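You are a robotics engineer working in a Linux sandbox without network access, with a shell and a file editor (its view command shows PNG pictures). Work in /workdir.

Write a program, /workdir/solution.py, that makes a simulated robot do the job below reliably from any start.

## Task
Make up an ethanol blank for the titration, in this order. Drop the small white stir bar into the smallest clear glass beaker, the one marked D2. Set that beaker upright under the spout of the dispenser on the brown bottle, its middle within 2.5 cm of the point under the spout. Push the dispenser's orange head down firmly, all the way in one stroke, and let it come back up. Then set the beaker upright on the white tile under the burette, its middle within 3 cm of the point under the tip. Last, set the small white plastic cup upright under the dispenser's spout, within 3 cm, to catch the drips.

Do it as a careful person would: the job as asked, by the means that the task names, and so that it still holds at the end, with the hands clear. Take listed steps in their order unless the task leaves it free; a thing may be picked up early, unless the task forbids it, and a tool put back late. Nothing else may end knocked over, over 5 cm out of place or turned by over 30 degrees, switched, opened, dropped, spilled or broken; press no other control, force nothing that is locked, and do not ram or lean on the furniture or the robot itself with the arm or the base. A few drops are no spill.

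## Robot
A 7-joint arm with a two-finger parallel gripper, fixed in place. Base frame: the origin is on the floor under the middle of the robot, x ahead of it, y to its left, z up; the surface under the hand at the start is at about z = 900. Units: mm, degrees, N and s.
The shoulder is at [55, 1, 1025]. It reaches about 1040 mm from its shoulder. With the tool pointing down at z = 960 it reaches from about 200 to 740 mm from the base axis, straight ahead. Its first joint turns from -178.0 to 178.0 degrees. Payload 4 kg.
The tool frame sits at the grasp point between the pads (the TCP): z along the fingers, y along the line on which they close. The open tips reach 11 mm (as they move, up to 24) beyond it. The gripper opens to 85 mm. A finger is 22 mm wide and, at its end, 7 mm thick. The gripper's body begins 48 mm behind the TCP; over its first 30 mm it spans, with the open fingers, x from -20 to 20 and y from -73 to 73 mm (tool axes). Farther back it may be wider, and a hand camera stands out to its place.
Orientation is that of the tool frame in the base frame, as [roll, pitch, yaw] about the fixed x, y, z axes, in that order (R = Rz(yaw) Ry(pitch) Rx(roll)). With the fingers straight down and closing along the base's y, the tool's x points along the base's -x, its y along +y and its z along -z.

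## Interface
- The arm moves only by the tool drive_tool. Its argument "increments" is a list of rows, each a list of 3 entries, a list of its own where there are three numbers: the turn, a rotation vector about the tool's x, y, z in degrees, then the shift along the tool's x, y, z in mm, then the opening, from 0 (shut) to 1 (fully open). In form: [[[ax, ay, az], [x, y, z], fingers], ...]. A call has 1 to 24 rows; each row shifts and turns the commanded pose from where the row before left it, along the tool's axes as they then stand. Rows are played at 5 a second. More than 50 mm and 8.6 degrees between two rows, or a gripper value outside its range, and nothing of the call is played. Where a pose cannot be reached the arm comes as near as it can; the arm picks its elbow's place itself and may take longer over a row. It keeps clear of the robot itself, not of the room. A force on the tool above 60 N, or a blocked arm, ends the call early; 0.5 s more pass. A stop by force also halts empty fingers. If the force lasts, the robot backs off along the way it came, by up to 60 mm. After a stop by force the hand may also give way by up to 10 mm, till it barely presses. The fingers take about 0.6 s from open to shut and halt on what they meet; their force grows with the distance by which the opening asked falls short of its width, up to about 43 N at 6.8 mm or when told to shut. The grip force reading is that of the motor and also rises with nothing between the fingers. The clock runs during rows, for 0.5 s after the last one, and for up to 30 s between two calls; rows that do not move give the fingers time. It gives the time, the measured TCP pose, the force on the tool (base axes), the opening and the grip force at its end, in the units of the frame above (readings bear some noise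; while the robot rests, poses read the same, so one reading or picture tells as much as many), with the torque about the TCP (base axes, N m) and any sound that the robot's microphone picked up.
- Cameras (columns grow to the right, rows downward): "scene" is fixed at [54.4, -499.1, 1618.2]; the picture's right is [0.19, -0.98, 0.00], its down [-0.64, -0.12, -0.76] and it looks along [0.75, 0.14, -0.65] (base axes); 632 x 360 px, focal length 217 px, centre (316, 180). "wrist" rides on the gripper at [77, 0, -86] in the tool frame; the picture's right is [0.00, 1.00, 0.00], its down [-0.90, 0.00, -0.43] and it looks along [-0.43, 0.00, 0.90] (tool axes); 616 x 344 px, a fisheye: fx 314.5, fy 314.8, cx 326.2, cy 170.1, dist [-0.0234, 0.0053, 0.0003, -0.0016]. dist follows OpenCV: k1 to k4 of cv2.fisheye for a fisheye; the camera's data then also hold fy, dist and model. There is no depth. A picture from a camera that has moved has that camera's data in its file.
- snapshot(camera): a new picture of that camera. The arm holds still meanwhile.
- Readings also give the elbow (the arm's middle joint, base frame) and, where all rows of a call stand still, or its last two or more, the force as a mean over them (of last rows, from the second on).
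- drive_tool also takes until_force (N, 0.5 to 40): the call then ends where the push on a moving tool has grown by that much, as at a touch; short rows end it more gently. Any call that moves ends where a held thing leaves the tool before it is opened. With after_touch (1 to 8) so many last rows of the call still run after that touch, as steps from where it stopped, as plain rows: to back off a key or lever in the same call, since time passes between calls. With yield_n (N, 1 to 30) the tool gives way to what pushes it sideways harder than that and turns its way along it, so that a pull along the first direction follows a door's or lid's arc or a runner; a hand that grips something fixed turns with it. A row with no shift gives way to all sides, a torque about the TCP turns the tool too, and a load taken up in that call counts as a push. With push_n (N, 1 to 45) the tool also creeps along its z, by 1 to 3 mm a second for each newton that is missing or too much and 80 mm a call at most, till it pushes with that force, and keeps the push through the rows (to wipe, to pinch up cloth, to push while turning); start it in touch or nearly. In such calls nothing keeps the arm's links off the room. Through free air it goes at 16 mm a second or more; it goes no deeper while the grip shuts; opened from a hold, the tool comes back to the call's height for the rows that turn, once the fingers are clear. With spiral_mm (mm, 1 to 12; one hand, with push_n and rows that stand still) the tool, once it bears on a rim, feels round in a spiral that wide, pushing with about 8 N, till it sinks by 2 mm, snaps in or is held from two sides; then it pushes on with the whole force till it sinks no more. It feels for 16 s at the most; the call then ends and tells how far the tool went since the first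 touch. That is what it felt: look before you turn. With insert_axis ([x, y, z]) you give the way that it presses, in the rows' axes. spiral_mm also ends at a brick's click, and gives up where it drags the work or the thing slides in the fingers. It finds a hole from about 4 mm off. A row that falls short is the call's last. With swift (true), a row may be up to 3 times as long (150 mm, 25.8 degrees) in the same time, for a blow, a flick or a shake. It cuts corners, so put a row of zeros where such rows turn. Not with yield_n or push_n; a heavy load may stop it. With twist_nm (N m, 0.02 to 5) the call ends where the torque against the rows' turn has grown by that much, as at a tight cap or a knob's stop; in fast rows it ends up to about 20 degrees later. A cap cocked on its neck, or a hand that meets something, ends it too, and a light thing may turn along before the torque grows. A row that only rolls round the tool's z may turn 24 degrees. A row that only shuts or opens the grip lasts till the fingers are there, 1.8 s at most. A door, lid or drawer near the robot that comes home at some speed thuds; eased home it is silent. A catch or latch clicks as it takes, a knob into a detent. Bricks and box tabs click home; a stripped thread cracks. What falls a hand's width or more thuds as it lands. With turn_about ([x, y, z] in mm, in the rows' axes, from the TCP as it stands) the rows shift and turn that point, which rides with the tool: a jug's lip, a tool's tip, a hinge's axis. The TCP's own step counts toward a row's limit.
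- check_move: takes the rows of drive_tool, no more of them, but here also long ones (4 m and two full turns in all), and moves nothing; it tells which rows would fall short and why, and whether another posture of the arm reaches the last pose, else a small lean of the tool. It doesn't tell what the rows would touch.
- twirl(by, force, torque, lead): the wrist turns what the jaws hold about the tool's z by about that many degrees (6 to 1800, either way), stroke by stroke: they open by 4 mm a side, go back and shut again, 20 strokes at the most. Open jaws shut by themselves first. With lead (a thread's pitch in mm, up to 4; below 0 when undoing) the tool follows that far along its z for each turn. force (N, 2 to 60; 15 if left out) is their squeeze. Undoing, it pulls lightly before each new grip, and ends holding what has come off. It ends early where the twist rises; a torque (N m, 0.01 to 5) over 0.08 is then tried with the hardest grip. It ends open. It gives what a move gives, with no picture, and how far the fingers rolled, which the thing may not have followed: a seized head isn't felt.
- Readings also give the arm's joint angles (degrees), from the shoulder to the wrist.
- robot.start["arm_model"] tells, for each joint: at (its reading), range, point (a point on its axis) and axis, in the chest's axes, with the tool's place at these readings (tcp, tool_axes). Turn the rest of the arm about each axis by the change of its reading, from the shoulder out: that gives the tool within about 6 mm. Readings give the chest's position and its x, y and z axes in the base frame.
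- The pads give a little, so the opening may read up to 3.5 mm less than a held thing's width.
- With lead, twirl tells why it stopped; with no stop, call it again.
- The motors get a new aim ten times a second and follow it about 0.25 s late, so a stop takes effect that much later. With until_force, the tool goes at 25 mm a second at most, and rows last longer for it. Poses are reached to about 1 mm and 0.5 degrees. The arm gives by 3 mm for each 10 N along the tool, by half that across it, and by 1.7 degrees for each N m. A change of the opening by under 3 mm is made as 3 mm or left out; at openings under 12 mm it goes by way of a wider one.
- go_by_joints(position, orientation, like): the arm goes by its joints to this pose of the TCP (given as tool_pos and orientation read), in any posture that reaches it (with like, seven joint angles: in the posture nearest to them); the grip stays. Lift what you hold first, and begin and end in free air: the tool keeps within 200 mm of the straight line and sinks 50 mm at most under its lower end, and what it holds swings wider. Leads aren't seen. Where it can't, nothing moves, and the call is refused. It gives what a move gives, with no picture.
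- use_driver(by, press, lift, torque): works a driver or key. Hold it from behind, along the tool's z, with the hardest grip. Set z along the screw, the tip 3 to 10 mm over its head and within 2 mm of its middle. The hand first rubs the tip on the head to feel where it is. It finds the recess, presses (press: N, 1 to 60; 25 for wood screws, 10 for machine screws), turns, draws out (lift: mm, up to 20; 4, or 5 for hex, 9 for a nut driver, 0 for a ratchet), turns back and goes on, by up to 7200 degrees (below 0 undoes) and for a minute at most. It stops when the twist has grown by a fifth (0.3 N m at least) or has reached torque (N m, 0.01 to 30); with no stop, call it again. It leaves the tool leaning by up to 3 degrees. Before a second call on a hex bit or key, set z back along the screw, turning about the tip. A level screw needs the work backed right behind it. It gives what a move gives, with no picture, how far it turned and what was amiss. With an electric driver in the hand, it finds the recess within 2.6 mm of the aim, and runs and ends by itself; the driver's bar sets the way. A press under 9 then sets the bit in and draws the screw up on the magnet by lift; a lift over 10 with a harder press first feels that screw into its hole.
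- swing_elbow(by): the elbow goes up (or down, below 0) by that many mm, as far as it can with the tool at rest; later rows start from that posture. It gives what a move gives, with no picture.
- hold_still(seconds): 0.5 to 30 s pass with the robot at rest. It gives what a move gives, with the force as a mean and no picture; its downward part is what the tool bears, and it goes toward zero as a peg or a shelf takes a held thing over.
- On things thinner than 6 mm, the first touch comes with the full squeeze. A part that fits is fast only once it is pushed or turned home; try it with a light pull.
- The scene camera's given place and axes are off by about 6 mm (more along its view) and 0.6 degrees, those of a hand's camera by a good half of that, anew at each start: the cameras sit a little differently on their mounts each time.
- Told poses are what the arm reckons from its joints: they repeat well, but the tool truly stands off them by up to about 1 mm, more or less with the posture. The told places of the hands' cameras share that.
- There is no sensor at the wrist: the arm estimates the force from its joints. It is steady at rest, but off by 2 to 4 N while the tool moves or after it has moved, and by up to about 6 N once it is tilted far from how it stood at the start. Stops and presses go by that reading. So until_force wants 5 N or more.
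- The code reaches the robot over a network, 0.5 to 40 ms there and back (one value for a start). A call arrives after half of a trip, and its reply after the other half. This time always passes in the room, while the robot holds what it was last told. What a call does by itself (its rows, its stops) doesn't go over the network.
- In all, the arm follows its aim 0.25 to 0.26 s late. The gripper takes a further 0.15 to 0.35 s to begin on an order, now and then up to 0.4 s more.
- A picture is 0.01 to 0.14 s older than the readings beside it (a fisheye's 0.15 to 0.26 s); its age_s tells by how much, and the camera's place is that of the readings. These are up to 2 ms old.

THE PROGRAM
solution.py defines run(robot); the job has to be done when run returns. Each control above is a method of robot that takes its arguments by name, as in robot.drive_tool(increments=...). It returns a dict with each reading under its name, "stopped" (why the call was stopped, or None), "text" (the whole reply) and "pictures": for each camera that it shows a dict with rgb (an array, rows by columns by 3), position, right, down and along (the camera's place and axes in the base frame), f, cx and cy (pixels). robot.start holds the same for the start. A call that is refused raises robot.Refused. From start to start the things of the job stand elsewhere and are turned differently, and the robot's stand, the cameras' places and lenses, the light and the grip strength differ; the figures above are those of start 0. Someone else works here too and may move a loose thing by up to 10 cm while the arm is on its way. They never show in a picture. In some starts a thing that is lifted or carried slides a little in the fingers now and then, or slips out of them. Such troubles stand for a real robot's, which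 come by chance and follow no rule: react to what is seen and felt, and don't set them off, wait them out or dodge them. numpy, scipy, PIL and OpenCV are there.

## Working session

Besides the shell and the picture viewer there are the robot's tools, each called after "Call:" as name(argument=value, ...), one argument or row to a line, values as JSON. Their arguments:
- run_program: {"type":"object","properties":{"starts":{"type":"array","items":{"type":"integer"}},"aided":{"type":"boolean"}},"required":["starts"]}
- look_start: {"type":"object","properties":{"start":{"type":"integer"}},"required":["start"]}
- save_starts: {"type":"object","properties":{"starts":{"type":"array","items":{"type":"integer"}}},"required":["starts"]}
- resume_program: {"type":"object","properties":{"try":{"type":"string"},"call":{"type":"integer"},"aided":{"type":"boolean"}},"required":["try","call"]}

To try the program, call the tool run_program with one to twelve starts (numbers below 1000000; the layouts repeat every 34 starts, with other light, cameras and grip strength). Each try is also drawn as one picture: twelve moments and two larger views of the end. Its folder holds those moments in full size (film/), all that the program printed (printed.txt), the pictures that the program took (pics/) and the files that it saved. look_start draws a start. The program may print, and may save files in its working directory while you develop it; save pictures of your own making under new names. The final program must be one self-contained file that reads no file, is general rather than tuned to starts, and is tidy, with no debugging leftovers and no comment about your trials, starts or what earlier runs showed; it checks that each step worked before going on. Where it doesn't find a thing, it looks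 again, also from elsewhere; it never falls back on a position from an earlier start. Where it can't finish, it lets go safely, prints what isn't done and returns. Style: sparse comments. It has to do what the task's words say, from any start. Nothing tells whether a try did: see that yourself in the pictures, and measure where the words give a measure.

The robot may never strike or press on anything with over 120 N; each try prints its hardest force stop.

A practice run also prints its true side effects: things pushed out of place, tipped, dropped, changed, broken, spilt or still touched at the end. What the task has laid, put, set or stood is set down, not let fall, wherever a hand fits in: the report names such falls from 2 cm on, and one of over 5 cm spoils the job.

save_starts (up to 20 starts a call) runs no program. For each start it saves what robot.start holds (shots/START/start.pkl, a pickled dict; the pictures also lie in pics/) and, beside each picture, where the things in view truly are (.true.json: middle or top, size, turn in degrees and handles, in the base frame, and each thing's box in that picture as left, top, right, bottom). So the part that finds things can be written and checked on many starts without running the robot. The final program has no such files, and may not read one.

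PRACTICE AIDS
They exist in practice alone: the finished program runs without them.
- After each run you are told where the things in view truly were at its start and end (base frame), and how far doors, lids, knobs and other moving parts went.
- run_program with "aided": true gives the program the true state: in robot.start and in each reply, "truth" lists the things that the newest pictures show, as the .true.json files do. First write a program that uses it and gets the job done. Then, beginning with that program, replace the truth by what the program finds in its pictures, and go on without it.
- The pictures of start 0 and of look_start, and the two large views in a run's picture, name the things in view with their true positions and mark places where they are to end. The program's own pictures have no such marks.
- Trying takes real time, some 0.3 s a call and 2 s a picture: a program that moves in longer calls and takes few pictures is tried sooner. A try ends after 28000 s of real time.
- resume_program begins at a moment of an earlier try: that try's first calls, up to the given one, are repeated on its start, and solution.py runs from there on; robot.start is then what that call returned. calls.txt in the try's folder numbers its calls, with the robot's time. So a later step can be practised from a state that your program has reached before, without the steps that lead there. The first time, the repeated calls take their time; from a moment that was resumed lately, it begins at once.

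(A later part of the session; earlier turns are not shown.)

```bash
cd /workdir && ls && wc -l src/*.py && cat build.sh && cat src/a_core.py
```

```text
build.sh
dev
pics
runs
shots
solution.py
src
start0
  303 src/a_core.py
  403 src/b_vis.py
  441 src/c_job.py
 1147 total
#!/bin/bash
cd /workdir
if [ "$1" = dev ]; then cat src/a_core.py src/b_vis.py src/c_job.py dev/spy.py > solution.py; else cat src/a_core.py src/b_vis.py src/c_job.py > solution.py; fi
python -c "import ast;ast.parse(open('solution.py').read())"
"""Makes up an ethanol blank: stir bar into the beaker, one stroke of ethanol, beaker to the tile, cup to the spout."""
import copy
from itertools import combinations, product

import cv2
import numpy as np
from scipy import ndimage
from scipy.spatial.transform import Rotation

BENCH, TILE = 900.0, 12.0
UP = np.array([0.0, 0.0, 1.0])
SHOULDER = np.array([60.0, 0.0, 1025.0])
UPPER_ARM, FOREARM, HAND = 421.0, 314.0, 310.0
HOME = np.array([340.0, 0.0, 1200.0, 180.0, 0.0])
FULL = 85.0


class Failed(Exception):
    pass


def heading(degrees):
    a = np.radians(degrees)
    return np.stack([np.cos(a), np.sin(a), np.zeros_like(a)], -1)


def bearing(p, origin=SHOULDER):
    return np.degrees(np.arctan2(p[..., 1] - origin[1], p[..., 0] - origin[0]))


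def unit(v):
    return v / (np.linalg.norm(v, axis=-1, keepdims=True) + 1e-9)


def dot(a, b):
    return (a * b).sum(-1)


def apart(a, b):
    return np.linalg.norm(np.asarray(a)[..., :2] - np.asarray(b)[..., :2], axis=-1)


def first(option):
    return option[0]


def lattice(*ranges):
    return np.stack(np.meshgrid(*ranges, indexing="ij"), -1).reshape(-1, len(ranges))


def spread(span, step):
    return step * np.arange(-(span // step), span // step + 1)


# ---------------------------------------------------------------- hand and clearance
# A pose is (x, y, z, swing, lean). The fingers close on a level line and lean away from the
# camera by `lean`, towards the compass direction `swing`, counted from the arm's outward line.

def axes(pose):
    ahead = heading(bearing(pose) + pose[..., 3])
    lean = np.radians(pose[..., 4])[..., None]
    z = ahead * np.sin(lean) - UP * np.cos(lean)
    x = -ahead * np.cos(lean) - UP * np.sin(lean)
    return np.stack([x, np.cross(z, x), z], -1)


def facing(point, direction, lean):
    point = np.asarray(point, float)
    return np.array([*point, (direction - bearing(point)) % 360, lean])


def shifted(pose, shift):
    return facing(pose[:3] + shift, bearing(pose) + pose[3], pose[4])


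def backed(pose, distance):
    return shifted(pose, -distance * axes(pose)[:, 2])


def tip_reach(opening):
    return np.interp(opening, [25, 51, 64, 85], [24, 20.5, 17, 11])


def hand_spheres(opening):
    half, tip = opening / 2, tip_reach(opening)
    knee, knuckle = np.array([half + 22, tip - 51]), np.array([60 + opening / 14, -69 - opening / 4])
    outline = [(half + 6, tip - back, 4) for back in (7, 20, 34)]
    outline += [(*(knee + (knuckle - knee) * s), 8) for s in np.linspace(0, 1, 5)]
    fingers = [(sx * x, sy * y, z, 7) for y, z, x in outline for sx in (-1, 1) for sy in (-1, 1)]
    body = [(0, -20, -74, 25), (0, 20, -74, 25), (0, 0, -120, 41), (0, 0, -155, 41), (0, 0, -195, 42),
            (0, 0, -235, 45), (0, 0, -275, 50), (0, 0, -HAND, 62)]
    box = [(-44, y, z, 14) for y in (-7, 7) for z in (-97, -115)]
    cameras = [(81, 0, -103, 21), (55, 0, -115, 12), (56, -29, -158, 22), (56, 29, -158, 22)]
    return np.array(fingers + body + box + cameras, float)


def arm_margins(pose, frame):
    """Room left to the limits of the elbow-up arm (about mm), and points on its forearm."""
    x, z = frame[..., 0], frame[..., 2]
    reach = pose[..., :3] - HAND * z - SHOULDER
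    span = np.linalg.norm(reach, axis=-1)
    side = unit(np.cross(UP, reach))
    cosine = np.clip((UPPER_ARM ** 2 + span ** 2 - FOREARM ** 2) / (2 * UPPER_ARM * span), -1, 1)[..., None]
    elbow = UPPER_ARM * (unit(reach) * cosine + np.cross(unit(reach), side) * np.sqrt(1 - cosine ** 2))
    fore = unit(reach - elbow)
    hinge = unit(np.cross(fore, z))
    bend = np.degrees(np.arccos(np.clip(dot(fore, z), -1, 1)))
    twist = np.degrees(np.arccos(np.clip(dot(hinge, side), -1, 1)))
    roll = np.degrees(np.arccos(np.clip(dot(np.cross(z, hinge), x), -1, 1)))
    outward = dot(reach, heading(bearing(pose)))
    margins = [span - 235, 745 - span, 3 * (119 - bend), 2.5 * (bend - 5), 1.5 * (172 - twist),
               1.5 * (172 - roll), np.linalg.norm(reach[..., :2], axis=-1) - 40, outward + 90]
    forearm = [SHOULDER + reach - back * fore for back in (80, 180, FOREARM)]
    return np.stack(margins, -1), np.stack(forearm, -2)


def crowding(margins):
    return ((np.maximum(40 - margins, 0) / 15) ** 2 + np.maximum(10 - margins, 0) * 3).sum(-1)


def column_gaps(centres, radii, columns):
    """Least gap between the spheres and upright cylinders (x, y, radius, bottom, top)."""
    gaps = []
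    for x, y, radius, bottom, top in np.array(columns, np.float32):
        out = np.sqrt((centres[..., 0] - x) ** 2 + (centres[..., 1] - y) ** 2) - radius
        over = np.maximum(bottom - centres[..., 2], centres[..., 2] - top)
        outside = np.sqrt(np.maximum(out, 0) ** 2 + np.maximum(over, 0) ** 2)
        gaps.append((outside + np.minimum(np.maximum(out, over), 0) - radii).min(-1))
    return np.min(gaps, 0)


class Room:
    """What the arm has to keep clear of."""
    BODY = [(*SHOULDER[:2], 55, 700, 1090), (-60, 165, 40, 700, 1500), (-60, 165, 100, 1480, 1700)]
    OWN = 10  # so many margins, the first, concern the robot alone

    def __init__(self):
        self.solids = {}
        self.ground = None

    def margins(self, pose, spheres, skip=None, laden=False):
        frame = axes(pose)
        limits, forearm = arm_margins(pose, frame)
        centres = pose[..., None, :3] + np.swapaxes(frame @ spheres[:, :3].T, -1, -2)
        centres = np.concatenate([centres, forearm], -2).astype(np.float32)
        radii = np.concatenate([spheres[:, 3], [52] * 3]).astype(np.float32)
        gaps = [column_gaps(centres[..., :-1, :], radii[:-1], self.BODY),
                column_gaps(centres[..., -1:, :], radii[-1:], self.BODY) + 60]
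        gaps += [column_gaps(centres, radii, columns) for name, columns in self.solids.items() if name != skip]
        gaps.append((self.ground.gap(centres) - radii).min(-1) if self.ground else np.full_like(gaps[0], 99))
        if laden:
            gaps.append(self.ground.inset(pose) + 20)
        return np.concatenate([limits, np.stack(gaps, -1)], -1)

    def judge(self, poses, spheres, skip=None):
        """How cramped these poses are, and their least gap to the things in the room."""
        margins = self.margins(np.array(poses), spheres, skip).min(0)
        return crowding(margins), margins[self.OWN:].min()

    def route(self, start, goal, spheres, skip=None, laden=False, level=False):
        """A short, roomy path of poses, and how much nearer than is safe it comes to anything."""
        rng = np.random.default_rng(0)
        weight = np.array([1, 1, 1, 2.0, 3.0])
        scatter = np.array([90, 90, 0, 50, 0] if level else [90, 90, 80, 40, 15], float)
        ends = self.margins(np.array([start, goal]), spheres, skip, laden).min(0)

        def paths(vias, steps):
            knots = np.concatenate([np.broadcast_to(start, (len(vias), 1, 5)), vias,
                                    np.broadcast_to(goal, (len(vias), 1, 5))], 1)
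            knots[..., 2] = np.maximum(knots[..., 2], min(start[2], goal[2]))
            knots[..., 3] = np.clip(knots[..., 3], 0, 360)
            s = np.linspace(0, 1, steps, endpoint=False)[:, None]
            legs = knots[:, :-1, None] * (1 - s) + knots[:, 1:, None] * s
            return np.concatenate([legs.reshape(len(vias), -1, 5), knots[:, -1:]], 1)

        def costs(path):
            lengths = np.linalg.norm(np.diff(path, axis=1) * weight, axis=-1)
            rate = 1 + crowding(self.margins((path[:, 1:] + path[:, :-1]) / 2, spheres, skip, laden))
            return (lengths * rate).sum(1) + (lengths ** 2).sum(1) / 60

        def lack(path, wanted):
            return np.maximum(np.minimum(wanted, ends - 3) - self.margins(path, spheres, skip, laden).min(0), 0)

        straight = start + (goal - start) * np.array([[0.25], [0.5], [0.75]])
        best = paths(straight[None], 30)[0]
        for boldness, wanted in ((1.0, 35), (1.5, 15), (2.0, 15), (1.2, 8), (2.5, 8)):
            if not lack(best, wanted).any():
                break
            mean, sway, elite = straight, np.tile(scatter * boldness, (3, 1)), straight[None]
            for _ in range(14):
                noise = rng.normal(size=(90, 3, 5)) * 0.75 + rng.normal(size=(90, 1, 5)) * 0.65
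                vias = np.concatenate([elite, mean + sway * noise])
                elite = vias[np.argsort(costs(paths(vias, 8)))[:10]]
                mean, sway = elite.mean(0), 0.7 * elite.std(0) + 0.3 * sway
            best = min(paths(elite[:1], 30)[0], best, key=lambda path: round(lack(path, 15).sum()))
        return best, lack(best, 2)[self.OWN:].max()


# ---------------------------------------------------------------- arm

class Arm:
    def __init__(self, robot):
        self.robot = robot
        self.state = robot.start
        self.opening = FULL

    @property
    def position(self):
        return np.array(self.state["tool_pos"], float)

    @property
    def frame(self):
        return Rotation.from_euler("xyz", self.state["orientation"], degrees=True).as_matrix()

    @property
    def pose(self):
        _, y, z = self.frame.T
        ahead = np.cross(y, UP)
        return facing(self.position, bearing(ahead, (0, 0)), np.degrees(np.arctan2(z @ ahead, -z[2])))

    @property
    def width(self):
        return self.state["opening"]

    @property
    def upward_force(self):
        return self.state["contact_force"][2]

    @property
    def wound(self):
        first, _, third = self.state["joint angles"][:3]
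        return abs(first) > 135 or abs(third) > 100

    def unfold(self):
        """Bring the arm into the elbow-up posture that all planning assumes."""
        for home in HOME[:3] + [(0, 0, 0), (40, 0, 30), (-20, -60, 0), (20, 60, 50)]:
            count = int(np.linalg.norm(home - self.position) / 30) + 1
            self.play(np.linspace(self.position, home, count + 1)[1:], [self.frame] * count)
            self.state = self.robot.swing_elbow(by=300)
            try:
                self.state = self.robot.go_by_joints(position=home.tolist(), orientation=[180, 0, 0],
                                                     like=[0, -3, 0, 82, 0, 102, 0])
                return
            except self.robot.Refused:
                continue
        raise Failed("the arm does not get into its working posture")

    def play(self, points, frames, **options):
        """One call, with a row for each waypoint; returns why it was stopped, if it was."""
        point, frame, rows = self.position, self.frame, []
        for next_point, next_frame in zip(points, frames):
            turn = Rotation.from_matrix(frame.T @ next_frame).as_rotvec(degrees=True)
            turn *= min(1, 8.5 / (np.linalg.norm(turn) + 1e-9))
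            shift = frame.T @ (next_point - point)
            shift *= min(1, 49 / (np.linalg.norm(shift) + 1e-9))
            rows.append([turn.tolist(), shift.tolist(), self.opening / FULL])
            point, frame = point + frame @ shift, frame @ Rotation.from_rotvec(turn, degrees=True).as_matrix()
        self.state = self.robot.drive_tool(increments=rows, **options)
        return self.state["stopped"]

    def follow(self, path, step, rows=10, watch=None, **options):
        """Follow the poses, some rows at a time; returns what kept it from the end, if anything."""
        frames = axes(path)
        turns = np.degrees(Rotation.from_matrix(np.swapaxes(frames[:-1], 1, 2) @ frames[1:]).magnitude())
        shifts = np.linalg.norm(np.diff(path[:, :3], axis=0), axis=1)
        effort = np.cumsum(np.append(0, np.maximum(shifts / step, turns / min(7.5, 2 + step / 5)) + 1e-6))
        marks = np.linspace(0, effort[-1], int(np.ceil(effort[-1])) + 1)[1:]
        poses = np.column_stack([np.interp(marks, effort, column) for column in path.T])
        for leg in np.array_split(poses, -(-len(poses) // rows)):
            for retry in (False, True):
                stopped = self.play(leg[:, :3], axes(leg), **options)
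                if stopped:
                    return stopped
                turn = np.degrees(Rotation.from_matrix(self.frame.T @ axes(leg[-1])).magnitude())
                short = np.linalg.norm(self.position - leg[-1, :3]) > 7 or turn > 5
                elbow = arm_margins(self.pose, self.frame)[1][-1]
                if short or self.state["elbow"][2] < elbow[2] - 25:
                    self.state = self.robot.swing_elbow(by=300)
                if not short:
                    break
                if retry:
                    return "out of reach"
                leg = leg[np.argmin(np.linalg.norm(leg - self.pose, axis=1)):]
            trouble = watch and watch()
            if trouble:
                return trouble
        return None

    def shift(self, step, count):
        """Equal rows in one call, however far the hand lags behind them."""
        return self.play(self.position + np.outer(np.arange(1, count + 1), step), [self.frame] * count)

    def line(self, goal, step=20, **options):
        return self.follow(np.linspace(self.pose, goal, 30), step, **options)

    def grip(self, opening):
        self.opening = float(opening)
        self.state = self.robot.drive_tool(increments=[[[0, 0, 0], [0, 0, 0], self.opening / FULL]])
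        return self.width

    def picture(self):
        self.state = self.robot.hold_still(seconds=0.5)
        return self.robot.snapshot(camera="wrist")["pictures"]["wrist"]
```

```bash
cd /workdir && cat src/c_job.py
```

```text
# ---------------------------------------------------------------- the job

class Job:
    SWEEPS = ((320, 1215, -5, (-75, -52, -30, -8, 14, 36, 58)),
              (310, 1215, -32, (58, 40, 20, 0, -25, -50, -75)),
              (370, 1300, -66, (-80, -55, -30, -5, 20, 45)))
    CARRY, APPROACH = 25, 85

    def __init__(self, robot):
        self.arm, self.room = Arm(robot), Room()
        self.places, self.guesses = {}, {}
        self.head = self.spot = self.tile = self.mounting = self.held = None
        self.sunk = self.tilt = 0

    # -------- moving and looking

    def spheres(self):
        if isinstance(self.held, Vessel):
            return self.held.spheres(self.arm.frame)
        return hand_spheres(self.arm.width)

    def travel(self, goal, step=30):
        """Go to the pose round everything known; says whether the hand got there."""
        path, lack = self.room.route(self.arm.pose, goal, self.spheres(), laden=self.held is not None)
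        return lack == 0 and not self.arm.follow(path, step)

    def withdraw(self, distance=APPROACH):
        """Draw the open hand away from whatever stands between or beside its fingers."""
        pose, hand = self.arm.pose, hand_spheres(self.arm.width)
        goals = [shifted(backed(pose, back * distance), up * distance * UP) for back, up in ((1, 0), (0.6, 0.5), (0, 0.8))]
        self.arm.line(min(goals, key=lambda goal: self.room.judge(np.linspace(pose, goal, 7)[1:], hand)[0]), 12)

    def look(self):
        picture = self.arm.picture()
        fingers = hand_spheres(self.arm.width)[:34]
        fingers[:, :3] = self.arm.position + fingers[:, :3] @ self.arm.frame.T
        view = View(picture, fingers)
        if self.mounting is not None:
            view.eye += self.mounting @ view.axes
        return view

    def look_at(self, point, avoid, slants=(0, 15, 30, 45), distances=(220, 290)):
        """A picture of the point from a roomy place that is not near the eyes to avoid."""
        if self.arm.wound and self.travel(HOME):
            self.arm.unfold()
        options = []
        for turn, slant, distance in product(range(-90, 91, 30), slants, distances):
            direction = bearing(point) + turn
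            eye = point + distance * (np.cos(np.radians(slant)) * UP - np.sin(np.radians(slant)) * heading(direction))
            frame = axes(facing(eye, direction + 180, -slant - 19))
            pose = facing(eye - frame @ [77, 0, -86], direction + 180, -slant - 19)
            cramped, gap = self.room.judge([pose], self.spheres())
            if gap > 10 and all(np.linalg.norm(eye - other) > 70 for other in avoid):
                options.append((cramped + abs(turn) / 60 + slant / 20 + distance / 70, pose, eye))
        for _, pose, eye in sorted(options, key=first)[:4]:
            if self.travel(pose):
                avoid.append(eye)
                break
        return self.look()

    def sweep(self, radius, height, lean, bearings):
        poses = [np.array([*(SHOULDER + radius * heading(degrees))[:2], height, 180, lean]) for degrees in bearings]
        if not self.travel(poses[0]) and self.arm.position[2] < height - 30:
            raise Failed("the hand cannot get up to look round")
        views = [self.look()]
        for pose in poses[1:]:
            self.arm.line(pose, 35)
            views.append(self.look())
        return views

    def survey(self, aside=0):
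        """Look over the whole bench; chart it and note where the loose things seem to be."""
        near, middle, far = (self.sweep(radius, height, lean, np.add(bearings, aside))
                             for radius, height, lean, bearings in self.SWEEPS)
        views = near + middle + far
        if self.mounting is None:
            self.mounting = mounting_error(views, self.arm.position, self.arm.frame)
            for view in views:
                view.eye += self.mounting @ view.axes
        if self.head is None:
            self.head = find_head(far)
        if self.spot is None and self.head is not None:
            self.spot = find_spout(far, self.head)
        if self.tile is None:
            self.tile = find_burette(far)
        if self.spot is None or self.tile is None:
            return False
        self.note_fixtures()
        ground = Ground(views)
        known = [(self.head, 110), (self.spot, 40), (self.tile, 60)]
        for thing in (BEAKER, CUP, BAR):
            found = search(thing, near + middle, np.append(SHOULDER[:2], BENCH), 740,
                           lambda cells: (ground.inset(cells) > -12) & (apart(cells, self.head) > 85))
            self.guesses[thing] = [place for support, place in found[:4] if support > 0]
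            if thing is not BAR and self.guesses[thing]:
                self.note(thing, self.guesses[thing][0])
                known.append((self.places[thing], thing.rim + 12))
        ground.settle(known)
        self.room.ground = ground
        return True

    def note_fixtures(self):
        (x, y, z), spot, tile = self.head, self.spot[:2], self.tile[:2]
        self.room.solids.update({
            "bottle": [(x, y, 67, BENCH, z - 105), (x, y, 27, BENCH, z + 15)],
            "spout": [(*spot, 7, z - 140, z - 80)] + [(*(spot + ((x, y) - spot) * s), 22, z - 88, z - 64)
                                                       for s in (0.15, 0.4, 0.65)],
            "burette": [(*tile, 6, 1085, 1125), (*tile, 42, 1120, 1155), (*tile, 18, 1120, 1800),
                        (*tile, 45, 1320, 1400)]})

    def note(self, thing, place):
        self.places[thing] = place
        if thing is not BAR:
            self.room.solids[thing] = [(*place[:2], thing.rim + 1, BENCH, place[2] + thing.height + 1)]

    def spot_in(self, view, thing, around, span):
        """Where the picture plainly shows the thing within the span, or None."""
        levels = (BENCH, BENCH + TILE) if apart(around, self.tile) < 230 else (BENCH,)
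        found = [fit for level in levels for fit in search(thing, [view], np.append(around[:2], level), span)[:1]]
        support, place = max(found, key=first, default=(0, None))
        return place if support > thing.surely else None

    def find(self, thing):
        """The thing's place, as seen from close by just now."""
        for aside in (None, -10, -5):
            if aside is not None:
                self.survey(aside)
            guesses = [self.places[thing]] if aside is None and thing in self.places else self.guesses[thing]
            for guess in guesses:
                eyes = []
                for _ in range(3):
                    view = self.look_at(guess[:3] + thing.height / 2 * UP, eyes)
                    place = self.spot_in(view, thing, guess, 135)
                    if place is not None:
                        self.note(thing, place)
                        if apart(place, guess) < 35:
                            return place
                        guess, eyes = place, []
        raise Failed(f"the {thing.name} is not to be found" + ("" if thing is BAR else " standing upright"))

    def check_neighbours(self, thing, start, end):
        """Look anew at each other vessel near this stretch, since someone may have moved it."""
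        way = np.linspace(start[:2], end[:2], 12)
        for other in (BEAKER, CUP):
            if other is not thing and other in self.places and apart(way, self.places[other]).min() < 240:
                self.find(other)

    # -------- stir bar

    def bar_grasp(self, place):
        options = []
        for flip, skew in product((0, 180), range(-45, 46, 15)):
            opening = 30 + abs(skew) ** 2 / 130
            pose = facing(place[:3] + (tip_reach(0) + 1.5) * UP, place[3] + flip + skew, 0)
            cramped, gap = self.room.judge(np.linspace(pose, backed(pose, 75), 8), hand_spheres(opening))
            options.append((cramped + (skew / 14) ** 2 + abs(pose[3] - 180) / 100, gap, opening, pose))
        return min(options, key=first)[1:]

    def pick_bar(self):
        place = self.find(BAR)
        self.check_neighbours(BAR, place, place)
        gap, opening, grasp = self.bar_grasp(place)
        if gap < 4 and self.make_room(place, BAR):
            return False
        self.arm.grip(opening)
        if not self.travel(backed(grasp, 75)):
            return False
        place = self.spot_in(self.look(), BAR, place, 15)
        if place is None:
            return False
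        grasp = shifted(grasp, np.append(place[:2] - grasp[:2], 0))
        self.arm.line(backed(grasp, 15), 15)
        self.arm.line(grasp, 4, until_force=12)
        if 6 < self.arm.grip(0) < 15:
            self.held = BAR
        else:
            self.arm.grip(opening)
        self.arm.line(backed(grasp, 100), 15)
        return self.held is BAR

    def lower_bar(self):
        """Bring the held bar just inside the beaker's rim; says whether it got there."""
        for _ in range(4):
            place = self.places[BEAKER]
            mouth = place[:3] + (BEAKER.height + tip_reach(0) - 13) * UP
            options = [np.array([*mouth, swing, 0]) for swing in range(30, 331, 10)]
            pose = min(options, key=lambda pose: abs(pose[3] - self.arm.pose[3]) / 100 + self.room.judge(
                np.linspace(pose, backed(pose, 55), 6), hand_spheres(16), BEAKER)[0])
            if not self.travel(backed(pose, 55), 20) or self.arm.width < 6:
                return False
            seen = self.spot_in(self.look(), BEAKER, place, 15)
            if seen is None:
                self.find(BEAKER)
                continue
            self.note(BEAKER, seen)
            pose = shifted(pose, np.append(seen[:2] - place[:2], 0))
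            if self.arm.line(backed(pose, 22), 10) or self.arm.width < 6:
                return False
            self.arm.line(pose, 3, until_force=6)
            return True
        return False

    def put_bar_back(self):
        grasp = self.bar_grasp(self.places[BAR])[2]
        self.travel(backed(grasp, 75), 20)
        self.arm.line(shifted(self.arm.pose, (grasp[2] - self.arm.position[2]) * UP), 5, rows=24, until_force=8)
        self.held = None
        self.arm.grip(25)
        self.withdraw()

    def bar_is_in(self):
        eyes = []
        for _ in range(3):
            view = self.look_at(self.places[BEAKER][:3] + 10 * UP, eyes, slants=(0, 10, 20))
            beaker = self.spot_in(view, BEAKER, self.places[BEAKER], 135)
            if beaker is not None:
                self.note(BEAKER, beaker)
                if any(support > 0 for support, _ in search(BAR, [view], beaker[:3] + 4 * UP, 9)):
                    return True
        return False

    def drop_bar(self):
        self.find(BEAKER)
        for _ in range(7):
            if not self.pick_bar():
                continue
            inside = self.lower_bar()
            if not inside and self.arm.width > 6:
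                self.put_bar_back()
                continue
            self.held = None
            self.places[BAR] = np.append(self.arm.position[:2], (BENCH, 0))
            self.arm.grip(16)
            self.arm.line(shifted(self.arm.pose, max(1050 - self.arm.position[2], 5) * UP), 12)
            self.arm.grip(FULL)
            if apart(self.arm.position, self.places[BEAKER]) < 60 and self.bar_is_in():
                return
        raise Failed("the stir bar does not get into the beaker")

    # -------- vessels

    def grasps(self, vessel, place, lean):
        """Ways to hold the vessel at this place, each with how cramped it is."""
        options = []
        for direction in range(0, 360, 10):
            pose = backed(facing(place[:3] + vessel.hold * UP, direction, lean), 3)
            swept = [*np.linspace(pose, backed(pose, self.APPROACH), 7), shifted(pose, self.CARRY * UP)]
            options.append((self.room.judge(swept, hand_spheres(FULL), vessel)[0], pose))
        return options

    def ease(self, vessel, place, lean):
        return min(cramped for cramped, _ in self.grasps(vessel, place, lean))

    def plan_move(self, vessel, place, target, lean):
        """The grasp, and the level path at carrying height that ends over the target."""
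        picks, puts = self.grasps(vessel, place, lean), self.grasps(vessel, target, lean)
        laden = vessel.spheres(axes(picks[0][1]))
        pairs = [(a + b + abs(pick[3] - put[3]) / 40, pick, put) for (a, pick), (b, put) in product(picks, puts)]
        plans = []
        for cost, pick, put in sorted(pairs, key=first):
            if any(abs(pick[3] - path[0, 3]) + abs(put[3] - path[-1, 3]) < 35 for _, _, path in plans):
                continue
            height = max(pick[2], put[2]) + self.CARRY
            ends = [shifted(pose, (height - pose[2]) * UP) for pose in (pick, put)]
            path, lack = self.room.route(*ends, laden, vessel, laden=True, level=True)
            margins = self.room.margins(path, laden, vessel, laden=True).min(0)
            plans.append((cost + crowding(margins) + 100 * lack, pick, path))
            if margins.min() > 15 or len(plans) == 6:
                break
        return min(plans, key=first)[1:]

    def slid(self):
        """Look at the vessel in the hand, and say what is amiss with it, if anything."""
        self.sunk = self.tilt = 0
        if not self.held.fills(self.arm.width):
            return "lost"
        self.sunk, self.tilt = pose_in_hand(self.held, self.look(), self.arm.pose)
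        return "slid" if abs(self.sunk) > 9 or abs(self.tilt) > 20 else None

    def carry(self, path):
        """Take the held vessel along the path till it slides, though not to stop at the tile's edge."""
        trouble = self.arm.line(path[0], 8) or self.slid() or self.arm.follow(path, 12, rows=5, watch=self.slid)
        if trouble == "slid" and 20 < apart(self.arm.position, self.tile) < 190:
            rest = path[np.argmin(apart(path, self.arm.position)):] + np.append(max(self.sunk, 0) * UP, (0, 0))
            self.arm.follow(np.vstack([self.arm.pose, rest]), 12, rows=24)
            self.slid()

    def release(self):
        """Set the held vessel down where it is, upright, and draw the hand away."""
        vessel = self.held
        surface = BENCH + TILE * (apart(self.arm.position, self.tile) < 60)
        for _ in range(2):
            if abs(self.tilt) > 20:
                self.right(self.tilt)
                self.slid()
        for force in (6, 10):
            height = self.arm.position[2] - (surface + vessel.hold + self.sunk)
            if vessel.fills(self.arm.width) and (force == 6 or height > 10):
                self.arm.line(shifted(self.arm.pose, -(max(height, 0) + 14) * UP), 3, rows=24, until_force=force)
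        self.held, self.sunk, self.tilt = None, 0, 0
        self.arm.grip(FULL)
        self.note(vessel, np.append(self.arm.position[:2], (surface, 0)))
        self.withdraw()

    def right(self, tilt):
        """Lean the hand so that the vessel, swung by this angle, hangs upright again."""
        pose, options = self.arm.pose, []
        ahead = heading(bearing(pose) + pose[3])
        for back, share in product((0, 30, 60, 90), (1, 0.7, 0.4)):
            moved = shifted(pose, -back * ahead)
            leant = np.append(moved[:4], np.clip(pose[4] - share * tilt, 0, 58))
            swept = np.vstack([np.linspace(pose, moved, 4), np.linspace(moved, leant, 5)])
            cramped, gap = self.room.judge(swept, self.spheres(), self.held)
            options.append((cramped + back / 20 + 30 * (1 - share) + 100 * (gap < 2), swept))
        self.arm.follow(min(options, key=first)[1], 8)

    def transfer(self, vessel, target, lean):
        """One go at picking the vessel up and setting it down on the target."""
        place = self.places[vessel]
        pick, path = self.plan_move(vessel, place, target, lean)
        self.arm.grip(FULL)
        if not self.travel(backed(pick, self.APPROACH)):
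            return
        seen = stayed(vessel, self.look(), place)
        if seen is None:
            return
        across = axes(pick)[:, 1]
        pick = shifted(pick, across * ((seen - place)[:3] @ across))
        if self.arm.line(pick, 10) or not vessel.fills(self.arm.grip(vessel.width - 8.5)):
            self.arm.grip(FULL)
            self.withdraw()
            return
        self.held = vessel
        self.carry(path)
        self.release()

    def set_aside(self, vessel, *keep_free):
        """Shift the vessel to a roomy spot near by, with the hand as steep as its present place calls for."""
        here, ground = self.places[vessel], self.room.ground
        spots = np.append(here[:2], BENCH) + lattice(spread(225, 15), spread(225, 15), (0,))
        gaps = [ground.gap(spots + 30 * UP), 2 * ground.inset(spots), apart(spots, self.tile) - 110,
                apart(spots, SHOULDER) - 150, *(apart(spots, point) - 20 for point in (self.spot, *keep_free))]
        gaps += [column_gaps(spots[:, None] + 30 * UP, 0, columns)
                 for name, columns in self.room.solids.items() if name is not vessel]
        roominess = np.minimum(np.min(gaps, 0), 110) - apart(spots, here) / 8
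        spot = min(spots[np.argsort(-roominess)[:6]], key=lambda spot: self.ease(vessel, spot, vessel.lean))
        lean = min((vessel.lean, 30, 15, 0), key=lambda lean: self.ease(vessel, here, lean) - lean / 10)
        self.transfer(vessel, spot, lean)

    def make_room(self, place, thing):
        """Set aside a vessel that stands too near the place for the hand to take or put the thing there."""
        for other in (BEAKER, CUP):
            if other is not thing and other in self.places and apart(self.places[other], place) < 85:
                self.set_aside(other, place)
                self.find(other)
                return True
        return False

    def move(self, vessel, target, tolerance):
        """Stand the vessel on the target, and see that it stands there."""
        for _ in range(12):
            place = self.find(vessel)
            if apart(place, target) < tolerance:
                return
            self.check_neighbours(vessel, place, target)
            if self.make_room(target, vessel):
                continue
            cramped = self.ease(vessel, place, vessel.lean)
            if cramped > 25 and min(self.ease(vessel, place, lean) for lean in (0, 15, 30)) < cramped - 10:
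                self.set_aside(vessel)
            else:
                self.transfer(vessel, target, vessel.lean)
        raise Failed(f"the {vessel.name} does not get to its place")

    # -------- dispenser

    def head_is_up(self):
        eyes = []
        for _ in range(3):
            view = self.look_at(self.head, eyes, slants=(50, 60))
            if any(np.linalg.norm(np.cross(self.head - view.eye, ray)) < 10 for _, ray, _ in orange_rays(view)):
                return True
        return False

    def dispense(self):
        if not self.head_is_up():
            raise Failed("the dispenser's head is not where it was seen")
        self.arm.grip(0)
        options = [facing(self.head + 60 * UP - 9 * heading(bearing(self.head) + turn),
                          bearing(self.head) + turn + 180, -45) for turn in range(-45, 46, 15)]
        above = min(options, key=lambda pose: abs(pose[3] - 180) / 30 + self.room.judge(
            np.linspace(pose, shifted(pose, -50 * UP), 4), hand_spheres(0), "bottle")[0])
        if not self.travel(shifted(above, 20 * UP)) or self.arm.line(above, 8):
            raise Failed("the hand cannot get over the dispenser's head")
        unloaded = self.arm.upward_force
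        self.arm.shift(-14.5 * UP, 5)
        depth, push = above[2] - self.arm.position[2], self.arm.upward_force - unloaded
        self.arm.shift(9 * UP, 10)
        self.arm.grip(FULL)
        if push < 10 or not 36 < depth < 60:
            raise Failed("the dispenser's head did not go down by a whole stroke")
        if not self.head_is_up():
            raise Failed("the dispenser's head did not come back up")

    # -------- all of it

    def prepare(self):
        self.arm.unfold()
        if not any(self.survey(aside) for aside in (0, -10, -5)):
            raise Failed("the dispenser's spout or the burette is not to be found")

    def finish(self):
        self.move(BEAKER, self.tile + TILE * UP, 18)
        self.move(CUP, self.spot, 18)

    def let_go(self):
        if self.held is BAR:
            self.put_bar_back()
        elif self.held:
            self.release()


def run(robot):
    job = Job(robot)
    steps = [("look over the bench", job.prepare),
             ("drop the stir bar into the beaker", job.drop_bar),
             ("set the beaker under the spout", lambda: job.move(BEAKER, job.spot, 10)),
             ("push the dispenser's head", job.dispense),
             ("set the beaker on the tile", lambda: job.move(BEAKER, job.tile + TILE * UP, 12)),
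             ("set the cup under the spout", lambda: job.move(CUP, job.spot, 12)),
             ("see that both still stand in place", job.finish)]
    for index, (_, step) in enumerate(steps):
        try:
            step()
        except (Failed, robot.Refused) as reason:
            job.let_go()
            print(f"Stopped: {reason}. Not done: {'; '.join(name for name, _ in steps[index:])}.")
            return
    print("Done.")
```

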